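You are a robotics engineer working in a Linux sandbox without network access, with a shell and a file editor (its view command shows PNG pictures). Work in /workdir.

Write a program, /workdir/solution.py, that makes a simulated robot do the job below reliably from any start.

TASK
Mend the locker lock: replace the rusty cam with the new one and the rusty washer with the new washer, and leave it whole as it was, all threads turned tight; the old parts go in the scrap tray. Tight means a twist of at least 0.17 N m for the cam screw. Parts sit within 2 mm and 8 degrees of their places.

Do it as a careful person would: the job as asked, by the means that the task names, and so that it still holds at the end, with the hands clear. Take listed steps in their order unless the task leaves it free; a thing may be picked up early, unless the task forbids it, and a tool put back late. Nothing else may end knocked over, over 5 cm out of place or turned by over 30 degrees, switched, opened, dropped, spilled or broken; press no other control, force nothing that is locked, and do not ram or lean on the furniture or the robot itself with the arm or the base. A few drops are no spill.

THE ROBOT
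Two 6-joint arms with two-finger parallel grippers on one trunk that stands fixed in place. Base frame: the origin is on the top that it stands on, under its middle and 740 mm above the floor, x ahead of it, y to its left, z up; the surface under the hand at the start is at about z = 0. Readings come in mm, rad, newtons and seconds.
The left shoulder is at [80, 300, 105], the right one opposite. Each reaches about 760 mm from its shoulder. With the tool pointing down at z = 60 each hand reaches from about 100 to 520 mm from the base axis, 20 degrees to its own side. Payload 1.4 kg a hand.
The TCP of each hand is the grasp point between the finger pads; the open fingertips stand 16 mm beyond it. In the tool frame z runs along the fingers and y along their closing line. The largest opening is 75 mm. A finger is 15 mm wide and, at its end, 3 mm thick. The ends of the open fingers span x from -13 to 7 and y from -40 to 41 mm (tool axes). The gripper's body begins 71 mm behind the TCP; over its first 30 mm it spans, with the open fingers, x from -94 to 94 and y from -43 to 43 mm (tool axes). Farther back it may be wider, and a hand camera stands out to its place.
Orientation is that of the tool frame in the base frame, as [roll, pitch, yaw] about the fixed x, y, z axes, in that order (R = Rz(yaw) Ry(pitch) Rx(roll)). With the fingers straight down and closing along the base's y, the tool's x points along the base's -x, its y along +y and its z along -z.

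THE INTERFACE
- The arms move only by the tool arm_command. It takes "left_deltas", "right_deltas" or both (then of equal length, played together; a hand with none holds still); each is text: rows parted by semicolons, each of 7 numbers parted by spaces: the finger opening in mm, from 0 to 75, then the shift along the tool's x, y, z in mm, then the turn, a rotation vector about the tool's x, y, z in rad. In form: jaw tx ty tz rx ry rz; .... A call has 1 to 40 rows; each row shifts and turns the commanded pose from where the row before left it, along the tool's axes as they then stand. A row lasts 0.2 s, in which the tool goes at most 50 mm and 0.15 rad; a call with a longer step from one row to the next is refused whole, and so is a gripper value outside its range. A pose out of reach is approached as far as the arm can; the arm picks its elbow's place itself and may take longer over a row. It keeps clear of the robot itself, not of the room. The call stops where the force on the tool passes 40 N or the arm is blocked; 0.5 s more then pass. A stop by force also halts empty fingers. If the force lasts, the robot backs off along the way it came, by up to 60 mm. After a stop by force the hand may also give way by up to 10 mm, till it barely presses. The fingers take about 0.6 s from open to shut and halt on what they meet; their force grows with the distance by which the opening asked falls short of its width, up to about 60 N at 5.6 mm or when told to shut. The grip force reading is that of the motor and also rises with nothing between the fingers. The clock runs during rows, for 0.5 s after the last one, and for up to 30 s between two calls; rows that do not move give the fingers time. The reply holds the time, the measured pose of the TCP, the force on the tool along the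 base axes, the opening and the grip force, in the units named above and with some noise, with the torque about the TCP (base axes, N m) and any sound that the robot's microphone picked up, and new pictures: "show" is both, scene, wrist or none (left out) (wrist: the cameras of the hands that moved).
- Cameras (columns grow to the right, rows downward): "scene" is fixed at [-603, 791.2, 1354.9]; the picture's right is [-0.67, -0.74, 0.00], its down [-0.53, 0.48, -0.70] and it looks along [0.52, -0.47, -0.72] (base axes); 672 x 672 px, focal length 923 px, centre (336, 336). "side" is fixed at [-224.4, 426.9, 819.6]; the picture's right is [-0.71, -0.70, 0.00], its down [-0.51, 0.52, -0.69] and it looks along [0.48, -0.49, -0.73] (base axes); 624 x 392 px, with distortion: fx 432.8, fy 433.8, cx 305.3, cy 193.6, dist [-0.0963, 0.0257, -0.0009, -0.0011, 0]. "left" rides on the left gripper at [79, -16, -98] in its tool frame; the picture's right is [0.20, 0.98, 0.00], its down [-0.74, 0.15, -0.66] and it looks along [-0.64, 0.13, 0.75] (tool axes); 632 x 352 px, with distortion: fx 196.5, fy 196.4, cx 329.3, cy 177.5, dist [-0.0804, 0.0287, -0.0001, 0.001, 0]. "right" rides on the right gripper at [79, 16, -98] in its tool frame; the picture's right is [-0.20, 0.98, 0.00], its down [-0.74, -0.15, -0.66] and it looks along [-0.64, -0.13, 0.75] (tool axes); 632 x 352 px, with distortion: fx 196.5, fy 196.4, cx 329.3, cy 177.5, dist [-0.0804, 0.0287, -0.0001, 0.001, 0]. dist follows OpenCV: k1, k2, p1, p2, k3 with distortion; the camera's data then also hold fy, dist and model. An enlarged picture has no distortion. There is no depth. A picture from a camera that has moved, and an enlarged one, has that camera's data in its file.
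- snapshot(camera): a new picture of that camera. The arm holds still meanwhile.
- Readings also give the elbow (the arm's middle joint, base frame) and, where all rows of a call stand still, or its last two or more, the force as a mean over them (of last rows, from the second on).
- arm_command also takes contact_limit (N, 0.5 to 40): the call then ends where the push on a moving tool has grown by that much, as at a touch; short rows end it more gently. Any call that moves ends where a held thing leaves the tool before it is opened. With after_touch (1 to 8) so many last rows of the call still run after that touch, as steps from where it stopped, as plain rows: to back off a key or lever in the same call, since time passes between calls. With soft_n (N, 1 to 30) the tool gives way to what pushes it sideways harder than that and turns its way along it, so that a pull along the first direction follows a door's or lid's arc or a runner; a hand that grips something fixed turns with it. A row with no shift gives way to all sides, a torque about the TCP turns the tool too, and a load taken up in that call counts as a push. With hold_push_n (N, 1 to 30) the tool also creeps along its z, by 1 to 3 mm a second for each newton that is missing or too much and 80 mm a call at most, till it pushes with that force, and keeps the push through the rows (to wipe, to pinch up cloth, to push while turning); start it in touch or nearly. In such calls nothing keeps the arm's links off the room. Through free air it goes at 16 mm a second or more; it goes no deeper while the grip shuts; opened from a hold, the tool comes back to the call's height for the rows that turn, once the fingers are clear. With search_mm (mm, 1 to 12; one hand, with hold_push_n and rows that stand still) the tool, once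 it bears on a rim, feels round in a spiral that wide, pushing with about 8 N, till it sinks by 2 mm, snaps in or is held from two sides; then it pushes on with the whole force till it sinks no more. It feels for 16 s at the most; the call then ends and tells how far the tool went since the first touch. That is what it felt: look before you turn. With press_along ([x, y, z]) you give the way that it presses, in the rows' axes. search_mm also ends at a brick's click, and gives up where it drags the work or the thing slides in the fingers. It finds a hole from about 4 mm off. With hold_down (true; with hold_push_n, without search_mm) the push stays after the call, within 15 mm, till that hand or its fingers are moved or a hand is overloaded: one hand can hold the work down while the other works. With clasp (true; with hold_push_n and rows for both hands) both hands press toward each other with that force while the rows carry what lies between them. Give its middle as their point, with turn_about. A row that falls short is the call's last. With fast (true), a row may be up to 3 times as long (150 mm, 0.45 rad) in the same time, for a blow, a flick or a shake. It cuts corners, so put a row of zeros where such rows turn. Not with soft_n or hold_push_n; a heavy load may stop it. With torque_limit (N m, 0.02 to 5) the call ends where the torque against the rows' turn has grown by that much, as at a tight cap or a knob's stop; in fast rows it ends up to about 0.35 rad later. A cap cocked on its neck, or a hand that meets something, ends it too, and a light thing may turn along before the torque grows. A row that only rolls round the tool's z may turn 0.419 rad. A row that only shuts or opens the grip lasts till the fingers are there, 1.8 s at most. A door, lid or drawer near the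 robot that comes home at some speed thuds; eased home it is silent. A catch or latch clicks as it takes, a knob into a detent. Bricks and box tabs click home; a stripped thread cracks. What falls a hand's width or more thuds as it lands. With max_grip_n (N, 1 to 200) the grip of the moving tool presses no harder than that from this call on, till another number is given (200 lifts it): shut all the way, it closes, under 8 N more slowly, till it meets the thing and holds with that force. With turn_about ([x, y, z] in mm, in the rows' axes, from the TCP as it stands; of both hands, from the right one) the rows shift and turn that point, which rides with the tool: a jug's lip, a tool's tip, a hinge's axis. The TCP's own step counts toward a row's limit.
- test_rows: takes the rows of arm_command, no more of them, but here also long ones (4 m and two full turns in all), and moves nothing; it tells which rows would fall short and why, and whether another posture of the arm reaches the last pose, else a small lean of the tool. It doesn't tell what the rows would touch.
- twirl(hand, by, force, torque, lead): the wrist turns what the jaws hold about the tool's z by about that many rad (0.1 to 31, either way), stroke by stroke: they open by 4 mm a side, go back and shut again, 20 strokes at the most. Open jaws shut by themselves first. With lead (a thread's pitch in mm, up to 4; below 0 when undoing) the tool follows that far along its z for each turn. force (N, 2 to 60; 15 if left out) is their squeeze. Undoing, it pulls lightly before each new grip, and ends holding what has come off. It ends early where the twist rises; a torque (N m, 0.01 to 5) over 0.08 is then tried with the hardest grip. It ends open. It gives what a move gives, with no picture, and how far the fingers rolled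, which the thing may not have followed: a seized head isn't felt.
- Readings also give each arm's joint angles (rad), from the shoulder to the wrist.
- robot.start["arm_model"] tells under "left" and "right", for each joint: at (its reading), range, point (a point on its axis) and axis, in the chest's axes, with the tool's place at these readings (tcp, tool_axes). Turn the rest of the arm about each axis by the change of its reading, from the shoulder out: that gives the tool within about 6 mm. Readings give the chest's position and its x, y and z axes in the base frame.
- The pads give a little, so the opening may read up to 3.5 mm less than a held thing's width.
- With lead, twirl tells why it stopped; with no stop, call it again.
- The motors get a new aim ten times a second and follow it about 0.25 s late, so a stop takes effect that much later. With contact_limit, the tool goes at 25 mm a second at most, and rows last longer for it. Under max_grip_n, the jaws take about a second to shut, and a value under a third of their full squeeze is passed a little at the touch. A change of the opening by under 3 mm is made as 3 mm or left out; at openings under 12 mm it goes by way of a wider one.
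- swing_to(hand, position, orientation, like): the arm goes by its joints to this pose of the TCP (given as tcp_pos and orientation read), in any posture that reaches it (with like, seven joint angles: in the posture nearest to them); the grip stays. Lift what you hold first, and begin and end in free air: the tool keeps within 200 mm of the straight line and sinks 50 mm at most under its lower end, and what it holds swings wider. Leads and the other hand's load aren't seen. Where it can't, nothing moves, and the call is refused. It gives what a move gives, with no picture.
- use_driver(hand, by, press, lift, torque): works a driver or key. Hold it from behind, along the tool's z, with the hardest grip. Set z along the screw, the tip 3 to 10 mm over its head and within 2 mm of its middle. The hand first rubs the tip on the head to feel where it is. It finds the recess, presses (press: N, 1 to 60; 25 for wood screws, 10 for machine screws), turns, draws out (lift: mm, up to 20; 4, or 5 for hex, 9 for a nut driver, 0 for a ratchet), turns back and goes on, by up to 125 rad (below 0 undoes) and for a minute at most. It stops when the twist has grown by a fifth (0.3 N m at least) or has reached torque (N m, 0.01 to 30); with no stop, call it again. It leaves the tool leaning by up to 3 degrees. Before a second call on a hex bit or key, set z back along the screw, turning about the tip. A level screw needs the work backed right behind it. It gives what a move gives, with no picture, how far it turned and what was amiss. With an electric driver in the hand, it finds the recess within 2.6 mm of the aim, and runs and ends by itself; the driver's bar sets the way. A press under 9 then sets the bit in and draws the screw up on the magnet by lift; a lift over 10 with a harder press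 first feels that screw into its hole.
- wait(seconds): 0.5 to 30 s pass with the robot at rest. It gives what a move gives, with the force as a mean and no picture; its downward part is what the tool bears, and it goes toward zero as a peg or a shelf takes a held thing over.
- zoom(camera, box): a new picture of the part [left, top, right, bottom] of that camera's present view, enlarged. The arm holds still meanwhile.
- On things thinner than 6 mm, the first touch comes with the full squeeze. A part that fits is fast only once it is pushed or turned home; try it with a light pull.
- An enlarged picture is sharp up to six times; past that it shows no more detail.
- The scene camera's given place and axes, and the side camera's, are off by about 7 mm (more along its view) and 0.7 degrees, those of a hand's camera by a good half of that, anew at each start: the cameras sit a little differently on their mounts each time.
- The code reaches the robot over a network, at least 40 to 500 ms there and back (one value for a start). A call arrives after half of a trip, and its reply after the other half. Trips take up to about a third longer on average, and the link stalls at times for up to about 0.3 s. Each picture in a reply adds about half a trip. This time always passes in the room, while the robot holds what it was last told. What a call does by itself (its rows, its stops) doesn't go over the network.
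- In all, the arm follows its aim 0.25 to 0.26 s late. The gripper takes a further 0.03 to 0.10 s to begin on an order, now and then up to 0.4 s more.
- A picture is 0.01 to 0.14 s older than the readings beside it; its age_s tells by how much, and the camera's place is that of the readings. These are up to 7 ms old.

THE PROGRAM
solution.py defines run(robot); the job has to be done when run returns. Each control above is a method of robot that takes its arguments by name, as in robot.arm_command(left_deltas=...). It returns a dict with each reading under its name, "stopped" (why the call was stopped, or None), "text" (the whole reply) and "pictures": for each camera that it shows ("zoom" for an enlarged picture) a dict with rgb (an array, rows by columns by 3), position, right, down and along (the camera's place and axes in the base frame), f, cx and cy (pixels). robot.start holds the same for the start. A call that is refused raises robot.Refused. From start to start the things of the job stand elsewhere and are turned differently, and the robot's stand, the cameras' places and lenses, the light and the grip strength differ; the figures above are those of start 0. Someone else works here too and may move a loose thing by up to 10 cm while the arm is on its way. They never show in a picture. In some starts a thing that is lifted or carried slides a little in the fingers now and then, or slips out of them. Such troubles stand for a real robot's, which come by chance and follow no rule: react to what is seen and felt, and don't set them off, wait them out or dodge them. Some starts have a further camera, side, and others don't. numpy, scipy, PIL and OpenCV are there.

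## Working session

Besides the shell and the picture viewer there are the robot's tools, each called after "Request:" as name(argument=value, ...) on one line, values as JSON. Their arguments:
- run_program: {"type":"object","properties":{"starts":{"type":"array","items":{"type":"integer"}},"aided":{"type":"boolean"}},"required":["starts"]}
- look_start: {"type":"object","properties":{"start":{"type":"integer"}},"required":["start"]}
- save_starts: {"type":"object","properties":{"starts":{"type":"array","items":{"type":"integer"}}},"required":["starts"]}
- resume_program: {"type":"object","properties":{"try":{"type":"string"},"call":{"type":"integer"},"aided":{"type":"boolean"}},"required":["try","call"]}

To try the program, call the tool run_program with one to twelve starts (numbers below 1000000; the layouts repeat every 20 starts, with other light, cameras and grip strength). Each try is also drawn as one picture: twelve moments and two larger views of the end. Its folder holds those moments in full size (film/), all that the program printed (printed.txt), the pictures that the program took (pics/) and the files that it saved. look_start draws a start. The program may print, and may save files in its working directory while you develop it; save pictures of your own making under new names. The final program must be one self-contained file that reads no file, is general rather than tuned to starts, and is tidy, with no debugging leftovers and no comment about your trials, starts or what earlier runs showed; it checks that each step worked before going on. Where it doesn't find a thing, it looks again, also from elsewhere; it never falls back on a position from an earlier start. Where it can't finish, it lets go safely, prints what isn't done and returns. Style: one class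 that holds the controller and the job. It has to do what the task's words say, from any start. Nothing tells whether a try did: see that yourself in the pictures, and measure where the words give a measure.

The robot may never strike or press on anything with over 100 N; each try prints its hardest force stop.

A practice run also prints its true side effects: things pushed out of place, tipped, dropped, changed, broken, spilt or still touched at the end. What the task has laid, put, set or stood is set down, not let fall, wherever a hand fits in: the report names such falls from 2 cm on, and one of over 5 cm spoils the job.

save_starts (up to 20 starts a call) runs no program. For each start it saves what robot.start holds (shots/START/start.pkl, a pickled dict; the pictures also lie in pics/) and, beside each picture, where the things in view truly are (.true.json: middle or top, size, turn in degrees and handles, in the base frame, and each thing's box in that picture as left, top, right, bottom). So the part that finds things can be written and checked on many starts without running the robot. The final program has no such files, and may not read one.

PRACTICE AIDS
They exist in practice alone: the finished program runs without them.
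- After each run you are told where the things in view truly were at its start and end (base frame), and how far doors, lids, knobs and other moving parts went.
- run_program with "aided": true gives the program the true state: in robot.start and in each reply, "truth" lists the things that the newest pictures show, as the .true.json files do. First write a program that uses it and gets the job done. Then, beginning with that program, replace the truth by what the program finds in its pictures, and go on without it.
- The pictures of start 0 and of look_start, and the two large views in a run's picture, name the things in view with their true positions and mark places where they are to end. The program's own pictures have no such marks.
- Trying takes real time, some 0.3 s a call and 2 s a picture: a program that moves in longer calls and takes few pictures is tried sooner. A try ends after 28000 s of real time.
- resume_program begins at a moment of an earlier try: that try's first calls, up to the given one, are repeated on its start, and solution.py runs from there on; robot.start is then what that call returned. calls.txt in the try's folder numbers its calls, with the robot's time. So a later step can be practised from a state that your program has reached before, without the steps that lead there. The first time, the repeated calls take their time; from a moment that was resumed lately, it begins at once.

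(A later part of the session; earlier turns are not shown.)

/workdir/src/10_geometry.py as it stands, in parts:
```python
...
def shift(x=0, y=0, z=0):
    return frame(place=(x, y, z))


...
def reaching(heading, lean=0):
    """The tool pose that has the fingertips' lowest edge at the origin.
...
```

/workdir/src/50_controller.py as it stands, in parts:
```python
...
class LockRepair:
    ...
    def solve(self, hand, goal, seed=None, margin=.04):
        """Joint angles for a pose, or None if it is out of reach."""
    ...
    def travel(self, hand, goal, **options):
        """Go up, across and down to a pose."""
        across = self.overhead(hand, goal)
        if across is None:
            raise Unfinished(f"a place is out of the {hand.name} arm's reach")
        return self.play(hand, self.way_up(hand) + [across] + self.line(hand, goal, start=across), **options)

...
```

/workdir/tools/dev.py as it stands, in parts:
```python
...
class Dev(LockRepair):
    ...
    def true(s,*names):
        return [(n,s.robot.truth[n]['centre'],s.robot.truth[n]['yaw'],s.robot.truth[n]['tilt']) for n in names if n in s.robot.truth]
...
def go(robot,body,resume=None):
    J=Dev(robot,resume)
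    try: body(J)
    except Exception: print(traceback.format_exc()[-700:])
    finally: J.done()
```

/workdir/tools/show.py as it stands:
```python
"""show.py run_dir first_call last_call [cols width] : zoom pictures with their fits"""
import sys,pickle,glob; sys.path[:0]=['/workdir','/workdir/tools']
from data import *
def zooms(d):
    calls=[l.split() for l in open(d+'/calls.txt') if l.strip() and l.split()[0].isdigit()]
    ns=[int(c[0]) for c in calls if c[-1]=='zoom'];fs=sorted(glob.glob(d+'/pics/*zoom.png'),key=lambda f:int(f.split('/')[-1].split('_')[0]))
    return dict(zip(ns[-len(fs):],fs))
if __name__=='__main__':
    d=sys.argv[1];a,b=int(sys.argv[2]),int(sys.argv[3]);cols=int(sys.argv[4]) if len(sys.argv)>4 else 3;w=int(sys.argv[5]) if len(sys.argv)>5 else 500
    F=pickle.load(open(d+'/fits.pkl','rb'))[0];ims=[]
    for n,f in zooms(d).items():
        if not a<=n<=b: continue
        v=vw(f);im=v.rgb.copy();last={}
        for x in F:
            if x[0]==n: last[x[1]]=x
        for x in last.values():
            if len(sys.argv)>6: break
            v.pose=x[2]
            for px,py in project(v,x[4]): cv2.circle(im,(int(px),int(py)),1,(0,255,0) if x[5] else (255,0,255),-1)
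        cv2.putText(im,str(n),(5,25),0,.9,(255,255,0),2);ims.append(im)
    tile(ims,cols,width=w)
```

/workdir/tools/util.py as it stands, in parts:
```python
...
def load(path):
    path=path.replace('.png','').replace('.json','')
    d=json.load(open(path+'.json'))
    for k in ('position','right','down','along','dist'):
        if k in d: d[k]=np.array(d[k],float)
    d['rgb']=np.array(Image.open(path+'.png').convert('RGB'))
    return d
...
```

View /workdir/pics/a.png

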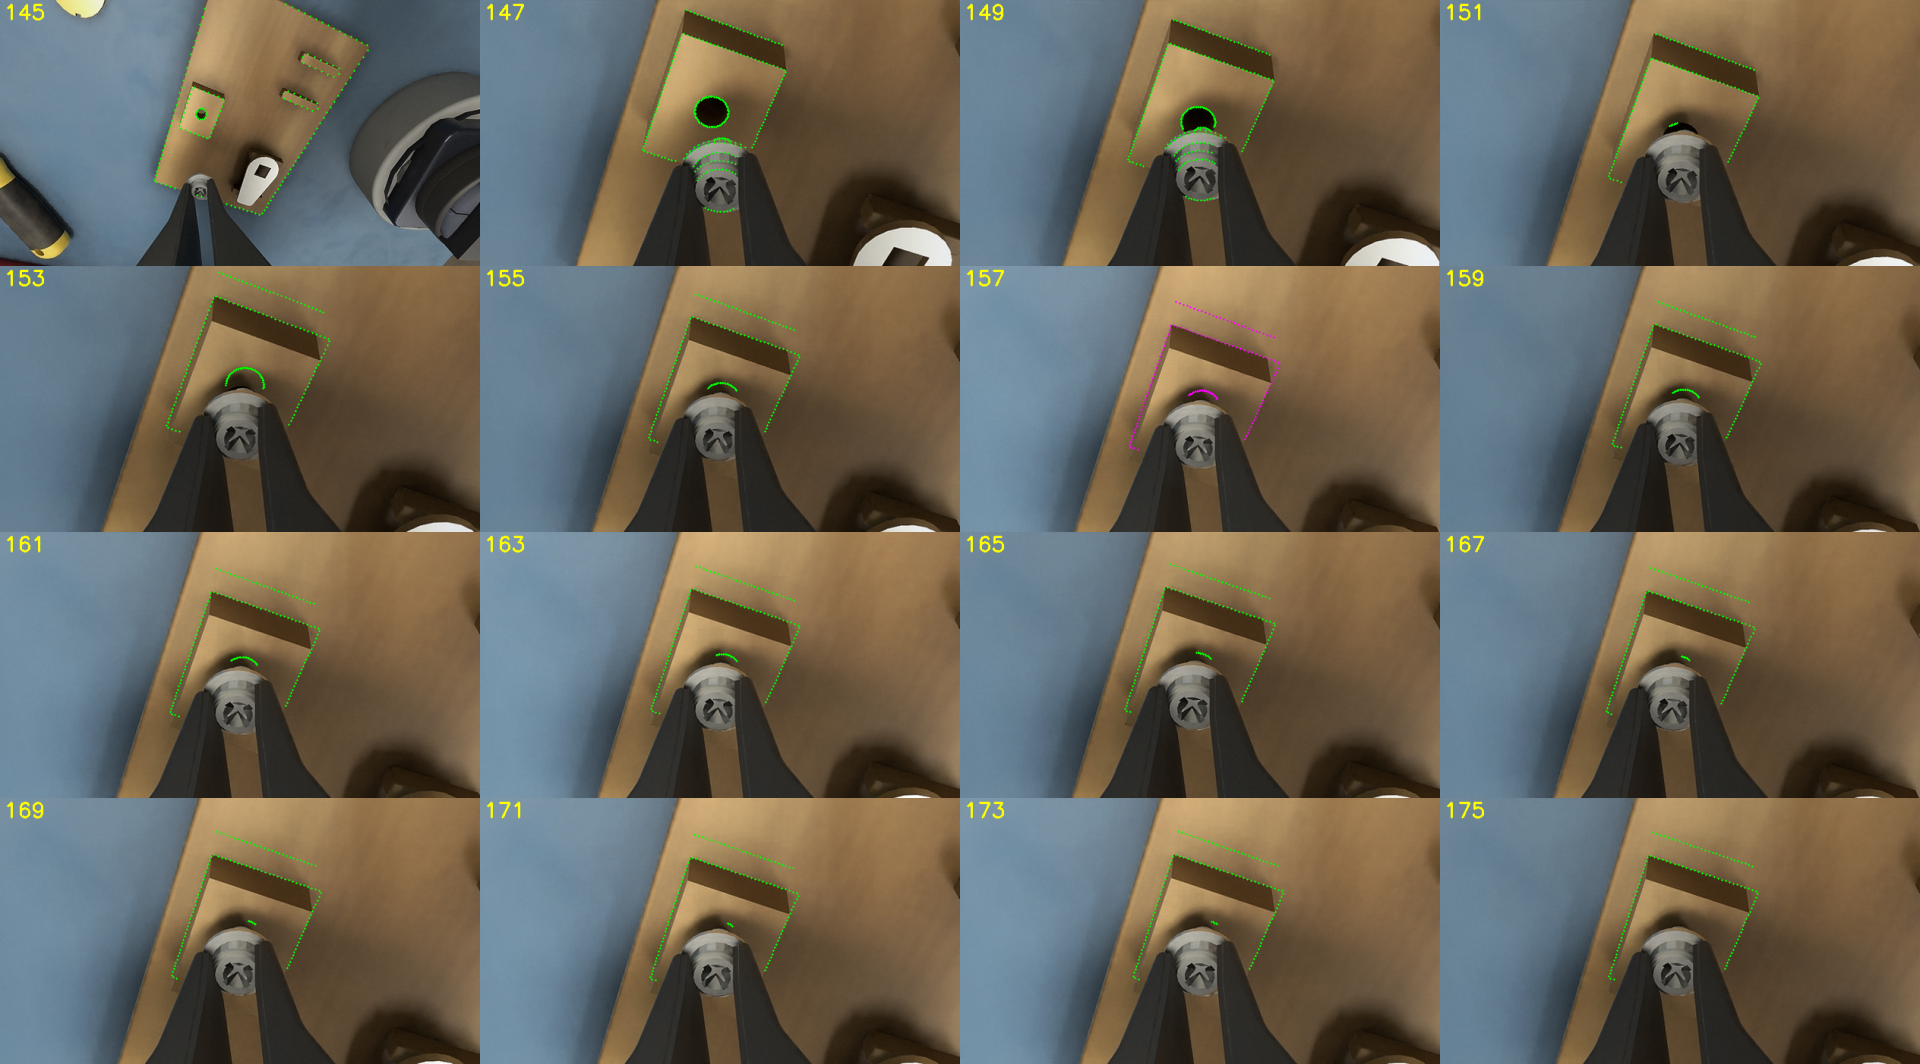

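```bash
cd /workdir && awk '$1>=160 && $1<=192' runs/042_start0/log.txt | cut -c1-140; echo; awk '$1>=196 && $1<=259' runs/042_start13/log.txt | grep -v plan| cut -c1-140;echo; awk '$1>=303' runs/042_start13/log.txt | cut -c1-140; python3 tools/show.py runs/042_start13 197 340 5 384
```

```text
160   plan left rusty cam (15,) cost 9.7 h270 l15 open 59
162   fit CAM OK 0.80 0.69 [302.88 -77.83  61.01] yaw 89.4 [ 1.8 -1.3]
162   plan left rusty cam (5,) cost 7.3 h180 l20 open 38
164   fit CAM OK 0.68 0.72 [305.02 -77.61  60.85] yaw 89.9 [ 1.1 -1. ]
166   fit CAM OK 0.67 0.72 [304.35 -78.24  60.02] yaw 89.8 [ 2.  -1.5]
167   trim True 1 [-1.  -2.5 -7.4] -> [ 0.67 -0.6  -0.21] [-0.4  0.3  0.2]
168   fit CAM NO 0.52 0.72 [304.32 -79.57  58.44] yaw 89.3 [1.7 1. ]
168 pick ['left', 'rusty cam'] -> False w 38.1 9.2 t 324.9
170   fit CAM OK 0.66 0.60 [302.5  -74.78  59.27] yaw 89.9 [1.  3.8]
170 find ['left', 'rusty cam'] ->  w 38.1 9.2 t 326.3
170   plan left rusty cam (15,) cost 5.5 h180 l10 open 38
170   plan right rusty cam (15,) cost 3.3 h0 l5 open 38
170   plan left rusty cam (15,) cost 5.5 h180 l10 open 38
172   fit CAM OK 0.67 0.60 [302.58 -76.48  59.95] yaw 89.6 [-2.7  3.4]
172   plan left rusty cam (5,) cost 8.2 h270 l5 open 59
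174   fit CAM OK 0.75 0.69 [304.02 -78.71  61.31] yaw 90.0 [ 1.8 -1.4]
176   fit CAM OK 0.87 0.69 [302.29 -78.79  62.54] yaw 89.7 [ 2.2 -1.4]
178   trim True 2 [-4.2  5.7 -7.9] -> [-0.06  0.72 -0.12] [-0.3  0.1  0.2]
179   fit CAM OK 0.87 0.69 [302.19 -79.33  62.71] yaw 89.8 [ 2.2 -1.5]
184   trim True 5 [-0.3  0.2 -6.8] -> [ 0.64 -0.11  0.09] [-0.   0.1 -0.1]
187   fit BOARD OK 0.84 0.58 [201.59  34.99  12.73] yaw 64.9 [ 1.9 -1.4]
192 let_go ['left', 55] ->  w 54.5 9.2 t 364.0
192 lay_down ['left', 'board'] -> True w 54.5 9.2 t 364.0

196 let_go ['right', 24] ->  w 60.0 24.4 t 404.7
196 MARK park_screw 404.7
198   fit CAM OK 0.82 0.62 [ 297.43 -192.11   56.23] yaw 90.5 [ 1.9 -0.8]
199   fit BOARD OK 0.71 0.70 [ 176.87 -158.53   10.64] yaw 53.8 [ 3.  -0.7]
201   fit CAM OK 0.82 0.65 [ 298.34 -191.94   56.5 ] yaw 90.7 [ 2.7 -1.1]
203   trim True 2 [ 2.3 -0.5 -9.7] -> [-0.21  0.63 -0.31] [ 0.9 -0.7 -0.1]
204   fit CAM OK 0.81 0.65 [ 298.33 -191.93   56.83] yaw 90.6 [ 3.2 -1.1]
208   trim True 4 [ 0.4  0.1 -7.2] -> [-0.16 -0.39 -0.38] [ 0.4 -0.6  0. ]
211   fit CAM NO 0.30 0.49 [ 300.88 -193.85   81.07] yaw 90.4 [7.7 2.6]
211   fit CAM NO 0.40 0.46 [ 302.39 -185.7    74.61] yaw 106.1 [-1.  12.4]
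214 let_go ['right', 38] ->  w 60.0 38.5 t 434.9
214 pick ['right', 'rusty cam'] -> False w 60.0 38.5 t 434.9
216   fit CAM NO 0.40 0.74 [ 309.51 -160.54   42.81] yaw 60.4 [-6.3  2.7]
218   fit CAM OK 0.86 0.70 [ 323.37 -117.88    9.91] yaw -140.7 [-12.4  -6.8]
218 find ['right', 'rusty cam'] ->  w 60.0 38.5 t 436.0
220   fit CAM OK 0.92 0.53 [ 328.33 -119.55   10.19] yaw -140.6 [-12.7  -5. ]
222   fit CAM OK 0.82 0.61 [ 330.25 -120.44   10.78] yaw -140.7 [-13.1  -5.3]
224   trim True 2 [ 2.6 -1.  -8.7] -> [ 0.88  0.25 -0.86] [ 1.4 -1.5  0. ]
225   fit CAM OK 0.81 0.61 [ 330.78 -120.6    10.66] yaw -140.8 [-12.8  -5.6]
231   trim True 6 [ 3.3  0.6 -7.6] -> [ 0.36  0.01 -0.37] [ 1.2 -1.1  0.1]
235 let_go ['right', 38] ->  w 60.0 38.0 t 467.9
235 pick ['right', 'rusty cam'] -> False w 60.0 38.0 t 467.9
237   fit CAM OK 0.77 0.70 [ 362.26 -112.34    8.11] yaw -128.0 [ -4.7 -10.6]
237 find ['right', 'rusty cam'] ->  w 60.0 38.0 t 469.6
239   fit CAM OK 0.89 0.57 [ 366.46 -112.53    9.31] yaw -128.1 [ -5.3 -10.7]
241   fit CAM OK 0.87 0.61 [ 367.72 -111.91    9.71] yaw -127.7 [ -6.4 -10.9]
243   trim True 2 [ 2.1 -0.8 -9.2] -> [ 0.36 -0.42 -1.07] [ 0.5 -1.7  0.1]
244   fit CAM OK 0.86 0.61 [ 368.24 -112.18    9.65] yaw -127.8 [ -5.9 -11.2]
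256   trim False 12 [ 2.2  0.4 -7.9] -> [-1.01  0.06 -0.66] [ 0.5 -0.6 -0.1]
259   fit CAM NO 0.65 0.56 [ 364.18 -114.46   28.58] yaw -125.7 [ -6.2 -15.6]
259   fit CAM OK 0.86 0.52 [ 364.8  -114.06   25.95] yaw -126.3 [ -4.6 -11.2]
259 pick ['right', 'rusty cam'] -> True w 60.0 22.3 t 505.6

303   fit TRAY OK 0.78 0.90 [168.1   81.42  25.6 ] yaw 109.9 [1.9 0.3]
303 find ['right', 'tray'] ->  w 60.0 42.4 t 591.0
303 in_tray ['rusty washer'] -> True w 60.0 42.4 t 591.0
303 MARK scrap_rusty_washer 591.0
303   plan left new washer (15, False) None
303   plan left new washer (15,) None
303   plan right new washer (15,) cost 14.8 h15 l5 open 39
303   plan right new washer (15,) cost 14.8 h15 l5 open 39
305   fit WASHER OK 0.87 0.66 [ 164.84 -254.32    1.52] yaw 156.0 [ 3.1 -1.5]
306   fit BOARD OK 0.61 0.51 [ 174.06 -160.08    8.66] yaw 53.1 [ 1.9 -1. ]
306   plan right new washer (5,) cost 28.9 h15 l5 open 39
308   fit WASHER OK 0.88 0.67 [ 165.04 -254.38    1.71] yaw 65.9 [ 3.2 -1.1]
320   trim False 12 [  4.2   2.9 -39.2] -> [ 18.3    0.44 -87.28] [  9.  -14.4  -2.9]
321   fit WASHER OK 0.85 0.64 [ 160.82 -255.38    4.89] yaw 65.6 [ 3.5 -0.7]
333   trim False 12 [ 14.3  -0.9 -91.4] -> [ 17.41  -7.11 -80.43] [  5.3 -22.4  -6. ]
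339 withdraw [] ->  w 70.0 49.0 t 655.9
```

View /workdir/pics/a.png

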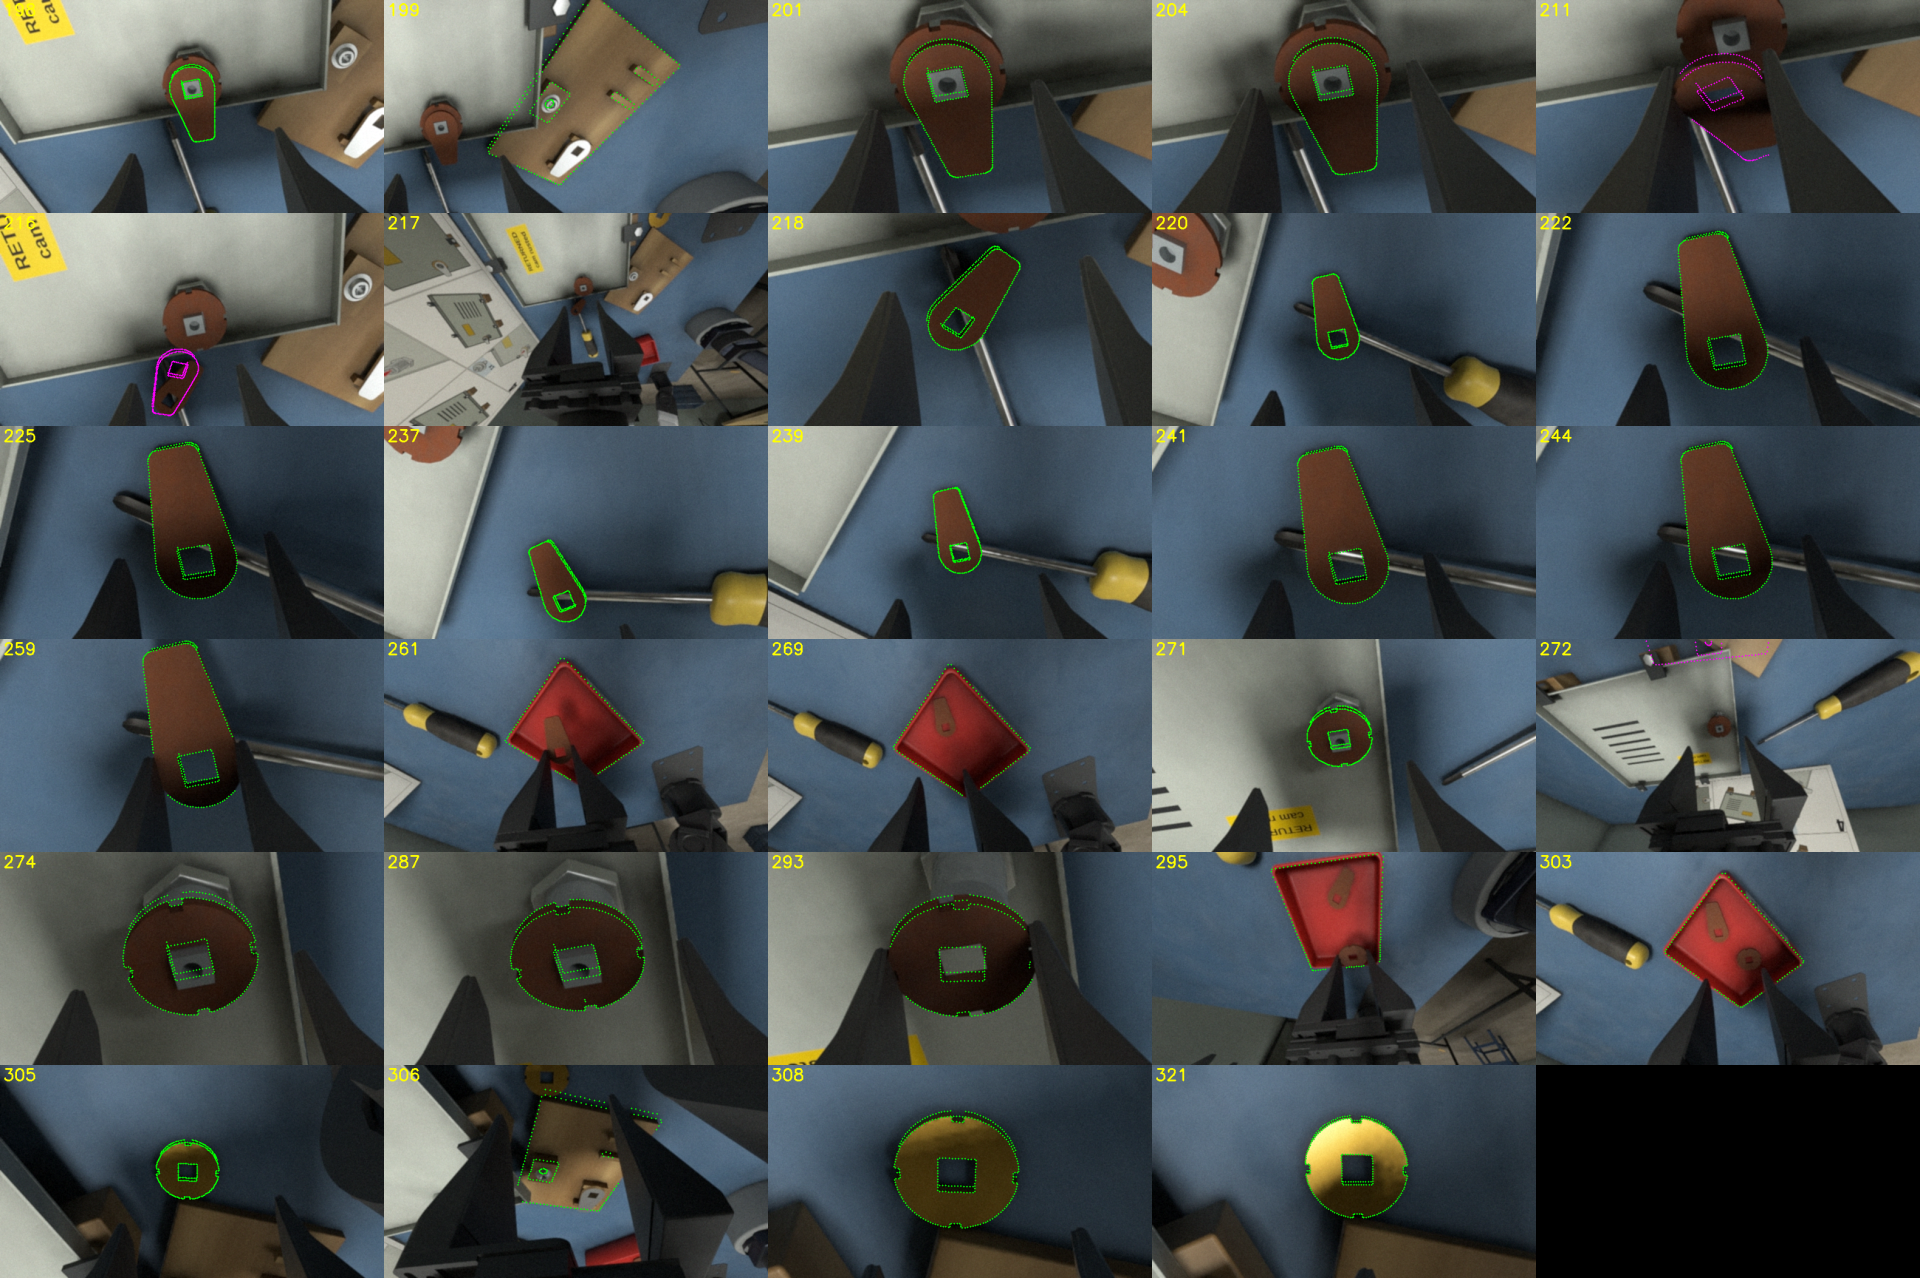

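```bash
cd /workdir && python3 - <<'E'
import json
for s in (8,17):
  for t in json.load(open(f'shots/{s}/pics/000_scene.true.json'))['things']:
    if t['name'] in('leaflet','red scrap tray','cross screwdriver'): print(t)
E
grep "hook\|is_seated\|tip\|lower_screw\|twist\|screw height\|tighten" runs/042_start17/log.txt | awk '$1>150' | cut -c1-150 | grep -v "twist -210 .*rise -[0-9.]* w 9.[0-9] -\?0.0[0-9] " | tail -60
cat > solution.py <<'E'
import sys; sys.path.insert(0,'/workdir/tools')
from exp import *
def body(J):
    h=J.right;J.travel(h,shift(260,-300,120)@reaching(0));first=1;out=[]
    for r in (90,105,120,140,160,185):
        o=f'{r}: '
        for lean in (-10,0,15):
          for roll in (-110,-90,-60,-30,0,30,60,90,110):
            g=shift(60+r*np.cos(.4),-300+r*np.sin(.4),2)@reaching(23+roll,lean)
            c=h.command;rows=[]
            for p in (shift(*(g[:3,3]-[60,-300,0])*[1,1,0]*(200/r-1))@shift(z=100)@g,shift(*(g[:3,3]-[60,-300,0])*[1,1,0]*(200/r-1))@g,g): rows.append(J.row(h,p))
            h.command=c
            R=J.robot.test_rows(right_deltas=';'.join(rows));t=R['text'];out.append((r,lean,roll,J.solve(h,g) is not None,t))
            if first: print({k:v for k,v in R.items() if k!='pictures'});first=0
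    pickle.dump(out,open('rows.pkl','wb'))
def run(robot): go(robot,body)
E
```

```text
{'name': 'red scrap tray', 'centre': [359.0, 221.0, 15.0], 'size': [130.0, 110.0, 30.0], 'yaw': -103.0, 'tilt': 0, 'foot_top_z': [0.0, 30.0], 'box': [97, 450, 224, 560]}
{'name': 'leaflet', 'centre': [532.0, -248.0, 133.0], 'size': [420.0, 193.0, 265.0], 'yaw': -94.0, 'tilt': 0, 'foot_top_z': [0.0, 265.0], 'box': [77, 93, 307, 308]}
{'name': 'cross screwdriver', 'centre': [339.0, 24.0, 15.0], 'size': [204.0, 34.0, 31.0], 'yaw': -69.0, 'tilt': 0, 'foot_top_z': [0.0, 31.0], 'handles': [[318.0, 76.0, 15.0]], 'box': [223, 443, 242, 464]}
{'name': 'red scrap tray', 'centre': [410.0, 313.0, 15.0], 'size': [130.0, 110.0, 30.0], 'yaw': -110.0, 'tilt': 0, 'foot_top_z': [0.0, 30.0], 'box': [68, 432, 181, 533]}
{'name': 'cross screwdriver', 'centre': [370.0, 115.0, 15.0], 'size': [204.0, 34.0, 31.0], 'yaw': -89.0, 'tilt': 0, 'foot_top_z': [0.0, 31.0], 'handles': [[369.0, 171.0, 15.0]], 'box': [253, 380, 295, 414]}
{'name': 'leaflet', 'centre': [554.0, -127.0, 133.0], 'size': [420.0, 193.0, 265.0], 'yaw': -86.0, 'tilt': 0, 'foot_top_z': [0.0, 265.0], 'box': [140, 85, 395, 371]}
271   hook (1, 1) [300.42 -48.44  65.52] moved [-3.07 -3.99 -0.64] [-1.8, -0.6, 6.8]
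272 is_seated ['left', '.', 3] -> False w 30.5 9.0 t 578.2
282   hook (1, 1) [297.96 -46.4   64.75] moved [-0.71 -1.9  -5.94] [-1.1, 1.0, 5.3]
283 is_seated ['left', '.', 3] -> True w 30.5 9.0 t 605.5
313   hook (1, -1) [302.41 -47.68  64.79] moved [-4.73 -6.33 -0.18] [-0.3, -1.3, 7.2]
314 is_seated ['left', '.', 0] -> False w 43.5 9.0 t 668.0
322   hook (1, -1) [302.11 -47.48  64.84] moved [-2.97 -1.25 -3.63] [0.0, 0.7, 3.1]
323 is_seated ['left', '.', 0] -> True w 43.5 9.0 t 692.8
335   tip [-1.3 -0.2  3.2]
337   tip [-0.7  0.2  0.6]
339   tip [0.3 0.  0.7]
341   tip [-0.2 -0.1 -1.3]
343   tip [-0.3 -0.1 -3.5]
343 lower_screw ['.', '.', np.float64(150.78)] -> True w 57.5 9.0 t 731.5
351   screw height 5.18 [('cam screw', [300.0, -40.0, 63.0], -126.0, 0), ('new cam', [300.0, -30.0, 59.0], -90.0, 0)]
362   screw height 4.67 [('cam screw', [300.0, -40.0, 62.0], 27.0, 0), ('new cam', [300.0, -30.0, 59.0], -90.0, 0)]
374   screw height 4.05 [('cam screw', [300.0, -40.0, 62.0], -176.0, 0), ('new cam', [300.0, -30.0, 59.0], -90.0, 0)]
382   screw height 3.37 [('cam screw', [300.0, -40.0, 61.0], -30.0, 0), ('new cam', [300.0, -30.0, 59.0], -90.0, 0)]
391   screw height 2.84 [('cam screw', [300.0, -40.0, 61.0], 121.0, 0), ('new cam', [300.0, -30.0, 59.0], -90.0, 0)]
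399   screw height 2.27 [('cam screw', [300.0, -40.0, 60.0], -85.0, 0), ('new cam', [300.0, -30.0, 59.0], -90.0, 0)]
406   screw height 1.7 [('cam screw', [300.0, -40.0, 59.0], 61.0, 0), ('new cam', [300.0, -30.0, 59.0], -90.0, 0)]
413   screw height 1.16 [('cam screw', [300.0, -40.0, 59.0], -147.0, 0), ('new cam', [300.0, -30.0, 59.0], -90.0, 0)]
421   screw height 1.14 [('cam screw', [300.0, -40.0, 58.0], 5.0, 0), ('new cam', [300.0, -30.0, 59.0], -90.0, 0)]
426   twist 45 {} did 43.0 rise 0.2 w 9.0 -0.08 50.3 
430   screw height 0.09 [('cam screw', [300.0, -40.0, 58.0], -161.0, 0), ('new cam', [300.0, -30.0, 59.0], -90.0, 0)]
434   twist -210 {'pull': -2, 'torque_limit': 0.1} did -206.4 rise -0.1 w 9.2 0.24 49.6 
437   screw height 0.5 [('cam screw', [300.0, -40.0, 57.0], 68.0, 0), ('new cam', [300.0, -30.0, 58.0], -91.0, 0)]
440   twist 45 {} did 42.6 rise -0.0 w 9.2 -0.06 50.1 
445   screw height 0.81 [('cam screw', [300.0, -40.0, 57.0], 79.0, 0), ('new cam', [300.0, -30.0, 58.0], -91.0, 0)]
448   twist 45 {} did 42.3 rise -0.2 w 9.0 -0.04 50.2 
450   twist -73 {'pull': -3, 'step': 2, 'torque_limit': 0.22} did -46.4 rise 0.1 w 9.0 0.04 49.5 RESISTED
451 tighten [] -> True w 57.5 24.0 t 1014.9
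```

Request:
run_program(starts=[3], aided=true)

```text
start 3: the program ran to its end; ended at 10 s after 163 calls; force stops 0; side effects: none; picture: runs/043_start3/film.png
truly, at the start (base frame, mm): new washer middle [187.0, 101.0, 2.0], turned -68.0 degrees; new cam middle [268.0, 174.0, 18.0], turned -98.0 degrees; cam screw middle [300.0, -40.0, 57.0], turned -90.0 degrees; rusty cam middle [300.0, -29.0, 58.0], turned -90.0 degrees; rusty washer middle [300.0, -40.0, 55.0], turned -90.0 degrees; scrap tray top [301.0, 326.0, 4.0], turned -69.0 degrees; red scrap tray middle [301.0, 326.0, 15.0], turned -69.0 degrees; leaflet middle [574.0, -256.0, 133.0], turned -97.0 degrees; spares board middle [288.0, 137.0, 10.0], turned -98.0 degrees; cross screwdriver middle [383.0, 75.0, 15.0], turned -89.0 degrees
truly, at the end (base frame, mm): new washer middle [187.0, 101.0, 2.0], turned -68.0 degrees; new cam middle [268.0, 174.0, 18.0], turned -98.0 degrees; cam screw middle [300.0, -40.0, 57.0], turned -90.0 degrees; rusty cam middle [300.0, -29.0, 58.0], turned -90.0 degrees; rusty washer middle [300.0, -40.0, 55.0], turned -90.0 degrees; scrap tray top [301.0, 326.0, 4.0], turned -69.0 degrees; red scrap tray middle [301.0, 326.0, 15.0], turned -69.0 degrees; spares board middle [288.0, 137.0, 10.0], turned -98.0 degrees; cross screwdriver middle [383.0, 75.0, 15.0], turned -89.0 degrees; leaflet middle [574.0, -256.0, 133.0], turned -97.0 degrees
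{'stopped': None, 'text': "right hand would fall short: row 3 (row 3: the arm would meet the robot's body; short by 46.0 mm and 0.0 rad; no clear posture reaches the last pose from here)", 'right hand would fall short': "row 3 (row 3: the arm would meet the robot's body; short by 46.0 mm and 0.0 rad; no clear posture reaches the last pose from here)", 'truth': [{'name': 'new washer', 'centre': [187.0, 101.0, 2.0], 'size': [32.0, 32.0, 3.0], 'yaw': -68.0, 'tilt': 0, 'foot_top_z': [0.0, 3.0]}, {'name': 'new cam', 'centre': [268.0, 174.0, 18.0], 'size': [45.0, 24.0, 3.0], 'yaw': -98.0, 'tilt': 0, 'foot_top_z': [16.0, 19.0]}, {'name': 'cam screw', 'centre': [300.0, -40.0, 57.0], 'size': [15.0, 15.0, 15.0], 'yaw': -90.0, 'tilt': 0, 'foot_top_z': [50.0, 65.0]}, {'name': 'rusty cam', 'centre': [300.0, -29.0, 58.0], 'size': [45.0, 24.0, 3.0], 'yaw': -90.0, 'tilt': 0, 'foot_top_z': [57.0, 60.0]}, {'name': 'rusty washer', 'centre': [300.0, -40.0, 55.0], 'size': [32.0, 32.0, 3.0], 'yaw': -90.0, 'tilt': 0, 'foot_top_z': [54.0, 57.0]}, {'name': 'scrap tray', 'top': [301.0, 326.0, 4.0], 'size': [120.0, 100.0], 'yaw': -69.0}, {'name': 'red scrap tray', 'centre': [301.0, 326.0, 15.0], 'size': [130.0, 110.0, 30.0], 'yaw': -69.0, 'tilt': 0, 'foot_top_z': [0.0, 30.0]}, {'name': 'spares board', 'centre': [288.0, 137.0, 10.0], 'size': [140.0, 100.0, 20.0], 'yaw': -98.0, 'tilt': 0, 'foot_top_z': [0.0, 20.0]}, {'name': 'cross screwdriver', 'centre': [383.0, 75.0, 15.0], 'size': [204.0, 34.0, 31.0], 'yaw': -89.0, 'tilt': 0, 'foot_top_z': [0.0, 31.0], 'handles': [[382.0, 132.0, 15.0]]}, {'name': 'leaflet', 'centre': [574.0, -256.0, 133.0], 'size': [420.0, 193.0, 265.0], 'yaw': -97.0, 'tilt': 0, 'foot_top_z': [0.0, 265.0]}]}
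```

```bash
cd /workdir && ls && wc -l src/*.py && cat build.sh && cat src/10_geometry.py src/20_shapes.py
```

```text
__pycache__
build.sh
core.py
pics
runs
shots
solution.py
src
start0
tools
   81 src/10_geometry.py
  128 src/20_shapes.py
  185 src/30_vision.py
  247 src/50_controller.py
   93 src/60_sight.py
  287 src/70_screw.py
  215 src/75_parts.py
   78 src/78_seat.py
   83 src/90_job.py
 1397 total
#!/bin/sh
cd /workdir && cat src/*.py > core.py && python3 -c "import core"
"""Mend the locker lock: swap its cam and washer for new ones and tighten the screw again.

Lengths are in mm, poses are 4 x 4 matrices in the base frame. A part's own frame lies in the middle
of its hole on the top face, with z up and x along the cam's tongue. The arms' readings are only
locally true, so each thing is measured with the camera of the hand that is about to touch it.
"""
from contextlib import suppress
from functools import partial
from itertools import product
from types import SimpleNamespace as Record

import cv2
import numpy as np
from scipy.spatial.transform import Rotation

# ------------------------------------------------------------------------------------- geometry


def rotation(vector):
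    return cv2.Rodrigues(np.asarray(vector, float).reshape(3, 1))[0]


def rotvec(matrix):
    return Rotation.from_matrix(matrix[:3, :3]).as_rotvec()


def frame(turn=np.eye(3), place=(0, 0, 0)):
    pose = np.eye(4)
    pose[:3, :3], pose[:3, 3] = turn, place
    return pose


def inverse(pose):
    return frame(pose[:3, :3].T, -pose[:3, :3].T @ pose[:3, 3])


def shift(x=0, y=0, z=0):
    return frame(place=(x, y, z))


def spin(x=0, y=0, z=0):
    """A turn by a rotation vector in degrees."""
    return frame(rotation(np.radians([x, y, z])))


def apply(pose, points):
    return np.asarray(points, float) @ pose[:3, :3].T + pose[:3, 3]


def blend(start, end, share):
    step = inverse(start) @ end
    return start @ frame(rotation(rotvec(step) * share), step[:3, 3] * share)


def yaw_of(pose):
    return np.degrees(np.arctan2(pose[1, 0], pose[0, 0]))


def tilt_of(pose):
    return np.degrees(np.arccos(min(1, abs(pose[2, 2]))))


def level(pose):
    return shift(*pose[:3, 3]) @ spin(z=yaw_of(pose))


def wrap(degrees, period=360):
    return (degrees + period / 2) % period - period / 2


def reaching(heading, lean=0):
    """The tool pose that has the fingertips' lowest edge at the origin.

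    The hand faces along the heading, with its camera behind it, and points that way by the lean.
    """
    contact = 1.4 + np.clip(lean / 6, -4, 4)
    corner = 7 if lean > 0 else -4.2
    rise = (corner - contact) * np.sin(np.radians(lean))
    return shift(z=rise) @ spin(z=heading) @ spin(y=180 - lean) @ shift(-contact, 0, -16)


# --------------------------------------------------------------------------------------- shapes


def arc(radius, first=0, last=360, centre=(0, 0)):
    angles = np.radians(np.linspace(first, last, max(4, int(abs(last - first) / 7.5)) + 1))
    return np.c_[np.cos(angles), np.sin(angles)] * radius + centre


def rectangle(length, width, centre=(0, 0)):
    return np.array([[-1, -1], [1, -1], [1, 1], [-1, 1], [-1, -1]]) * (length / 2, width / 2) + centre


def prism(outline, *heights):
    return np.vstack([np.c_[outline, np.full(len(outline), z)] for z in heights])


def edges(corners, step=.8, underside=False):
    """Samples along a line of points: place, direction, and whether only a facing wall shows it."""
    rows, corners = [], np.asarray(corners, float)
    for a, b in zip(corners[:-1], corners[1:]):
        length = np.linalg.norm(b - a)
        count = max(1, round(length / step))
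        if length > 1e-6:
            rows += [[*(a + (b - a) * (k + .5) / count), *(b - a) / length, underside]
                     for k in range(count)]
    return np.array(rows)


def plate(outlines, top, bottom, step=.8):
    return np.vstack([edges(prism(outline, z), step, z == bottom)
                      for z in (top, bottom) for outline in outlines])


def washer_outline():
    quarter = np.vstack([[[14.5, -1.5], [14.5, 1.5]], arc(15.96, 5.4, 84.6)])
    return np.vstack([quarter @ spin(z=90 * k)[:2, :2].T for k in range(4)] + [quarter[:1]])


def cam_outline():
    return np.vstack([arc(12, 80, 280), arc(3, -80, 0, (30, -4)), arc(3, 0, 80, (30, 4)),
                      arc(12, 80, 280)[:1]])


def fingertips(opening):
    """The fingers' edges that a hand's camera sees, in the tool's axes, from the fingers' end."""
    rows = []
    for side in (1, -1):
        inner = opening / 2 + .1
        for a, b, step in (((4.5, 0, 16), (-3, 0, 16), .7), ((-5.6, 0, 14.5), (-18.5, 0, 0), 1.5),
                           ((6.7, 1.2, 15.3), (6.7, 2.1, 15.3), .15), ((7, 3.18, 13), (7.1, 5.73, -2), 1)):
            rows.append(edges((np.array([a, b]) + (0, inner, -16)) * (1, side, 1), step))
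    return Record(edges=np.vstack(rows), size=35)


def finger_solids(opening):
    """Convex pieces of the two fingers, in the tool frame."""
    sections = [(16, -4.5, 3), (-10, -28, 7.5), (-58, -70, 28)]
    return [np.array([(x, side * (opening / 2 + y), z) for z, front, thick in pair
                      for x in (front, 7.2) for y in (0, thick)])
            for side in (1, -1) for pair in (sections[:2], sections[1:])]


def hand_points(opening):
    """Points on the fingers and on the gripper's body, in the tool frame."""
    fingers = [(solid[:4] + (solid[4:8] - solid[:4]) * share) * (1, side, 1)
               for solid in finger_solids(opening)[:2] for side in (1, -1)
               for share in np.linspace(0, 1, 9)]
    fingers += [(ring + ring[::-1]) / 2 for ring in fingers]
    return np.vstack(fingers + [list(product(np.linspace(-94, 100, 9), (-46, 0, 46), (-71, -120)))])


HOLE = rectangle(9.6, 9.6)[::-1]
WASHER_OUTLINE, CAM_OUTLINE = washer_outline(), cam_outline()
PITCH = 1.
BLOCK_AT, RAILS_AT = (0, -33), [(x, 25.5) for x in (-51.5, -29.5, 15.5, 49)]

# A shape has edges, points on its face that show its colour, a size and a period of symmetry.
# A grip is a heading, an offset along x, the width between the fingers, and a cost.
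WASHER = Record(edges=plate([WASHER_OUTLINE, HOLE], 0, -3), outline=WASHER_OUTLINE, size=32,
                period=90, face=arc(10)[::4],
                grips=[(heading, 0, 32, .5 if heading % 90 else 0) for heading in range(0, 360, 15)])
CAM = Record(edges=plate([CAM_OUTLINE, HOLE], 0, -3), outline=CAM_OUTLINE, size=40, period=360,
             face=np.vstack([arc(9.5)[::6], rectangle(12, 7, (21, 0))]),
             grips=[(0, 0, 24, 0), (180, 0, 24, 0), (90, 10.5, 45, 4), (270, 10.5, 45, 4)])
STACK = Record(edges=np.vstack([plate([CAM_OUTLINE], 0, -3), plate([WASHER_OUTLINE], -3, -6)]),
               solids=[prism(CAM_OUTLINE, 0, -3)], size=42, period=360,
               face=np.vstack([arc(11)[::6], rectangle(12, 7, (21, 0))]))
SCREW = Record(edges=np.vstack([plate([arc(7.5)], 1, 0), edges(prism(arc(4.5), 5)),
                                *[edges(prism(arc(5.5), z), underside=True) for z in (1, 3.8)]]),
               solids=[prism(arc(5.5), 1, 4.4)], size=20, period=360,
               head=np.vstack([prism(arc(7.5), 0, 1), prism(arc(5.2), 5)]))
SCREW.hull = np.vstack([SCREW.head, prism(arc(2.5), -10)])
BORE = Record(edges=edges(prism(arc(2.5), -.2), .3), size=8)
SPINDLE = np.vstack([BORE.edges, edges(prism(rectangle(9, 9), -.2))])
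BARE_LOCK = Record(edges=np.vstack([SPINDLE, edges(prism(arc(9), -6))]), size=20,
                   solids=[prism(rectangle(9, 9), -.2, -5.9)])
LOCK_WITH_WASHER = Record(edges=np.vstack([SPINDLE, plate([WASHER_OUTLINE], -3, -6)]), size=32)
OPEN_LOCK = Record(edges=np.vstack([SPINDLE, STACK.edges]), solids=STACK.solids, size=42)
LOOSE_SCREW = Record(edges=np.vstack([SCREW.edges, edges(prism(arc(2.25), -10), .3, underside=True)]),
                     solids=SCREW.solids + [prism(arc(7.5), 0, 1)], size=20)
BLOCK = Record(edges=np.vstack([plate([rectangle(28, 22)], 0, -12), edges(prism(arc(3.5), 0), .3)]), size=28)
TRAY = Record(edges=edges(prism(rectangle(130, 110), 0), 4), size=150, period=180,
              face=np.vstack([rectangle(100, 80), rectangle(50, 40)]))
BOARD = Record(edges=np.vstack([plate([rectangle(140, 100)], 0, -8, 4),
                                edges(prism(rectangle(28, 22, BLOCK_AT), 12), 3),
                                edges(prism(arc(3.5, centre=BLOCK_AT)[::3], 12), 2),
                                *[edges(prism(rectangle(5, 26, at), 8), 4) for at in RAILS_AT[:2]]]),
               size=100, period=360, face=np.vstack([rectangle(120, 80), rectangle(60, 30)]))

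# Obstacles: the middle of the top, length, width and corner radius, in the frame of a thing.
MAST = [((0, 0, 55), 0, 0, 50), ((0, 0, 105), 0, 0, 33), ((0, 0, 900), 0, 0, 25)]
DOOR = [((-106, -21, -12), 248, 198, 0), ((-128, -21, -12), 170, 238, 0)]
FITTINGS = [((0, 0, 0), 140, 100, 0), ((*BLOCK_AT, 18), 28, 22, 0),
            *[((*at, 8), 5, 26, 0) for at in RAILS_AT]]
SPARE_CAM = [((10.5, 0, 0), 45, 24, 0)]

# A colour is a tint and its spread.
BRASS, STEEL, RUST = (.24, .88, .14, .3), (.01, .07, .12, .17), (.45, .33, .14, .18)
WOOD, RED = (.19, .36, .14, .18), (1, .1, .35, .25)

# The things to be found: shape, colour, and the heights at which the top face may lie.
THINGS = {
    "lock": (STACK, RUST, (60,)), "tray": (TRAY, RED, (30,)), "board": (BOARD, WOOD, (8,)),
    "new washer": (WASHER, BRASS, (6, 40)), "new cam": (CAM, STEEL, (4, 19, 40)),
    "rusty washer": (WASHER, RUST, (6, 40)), "rusty cam": (CAM, RUST, (6, 40)),
}
```

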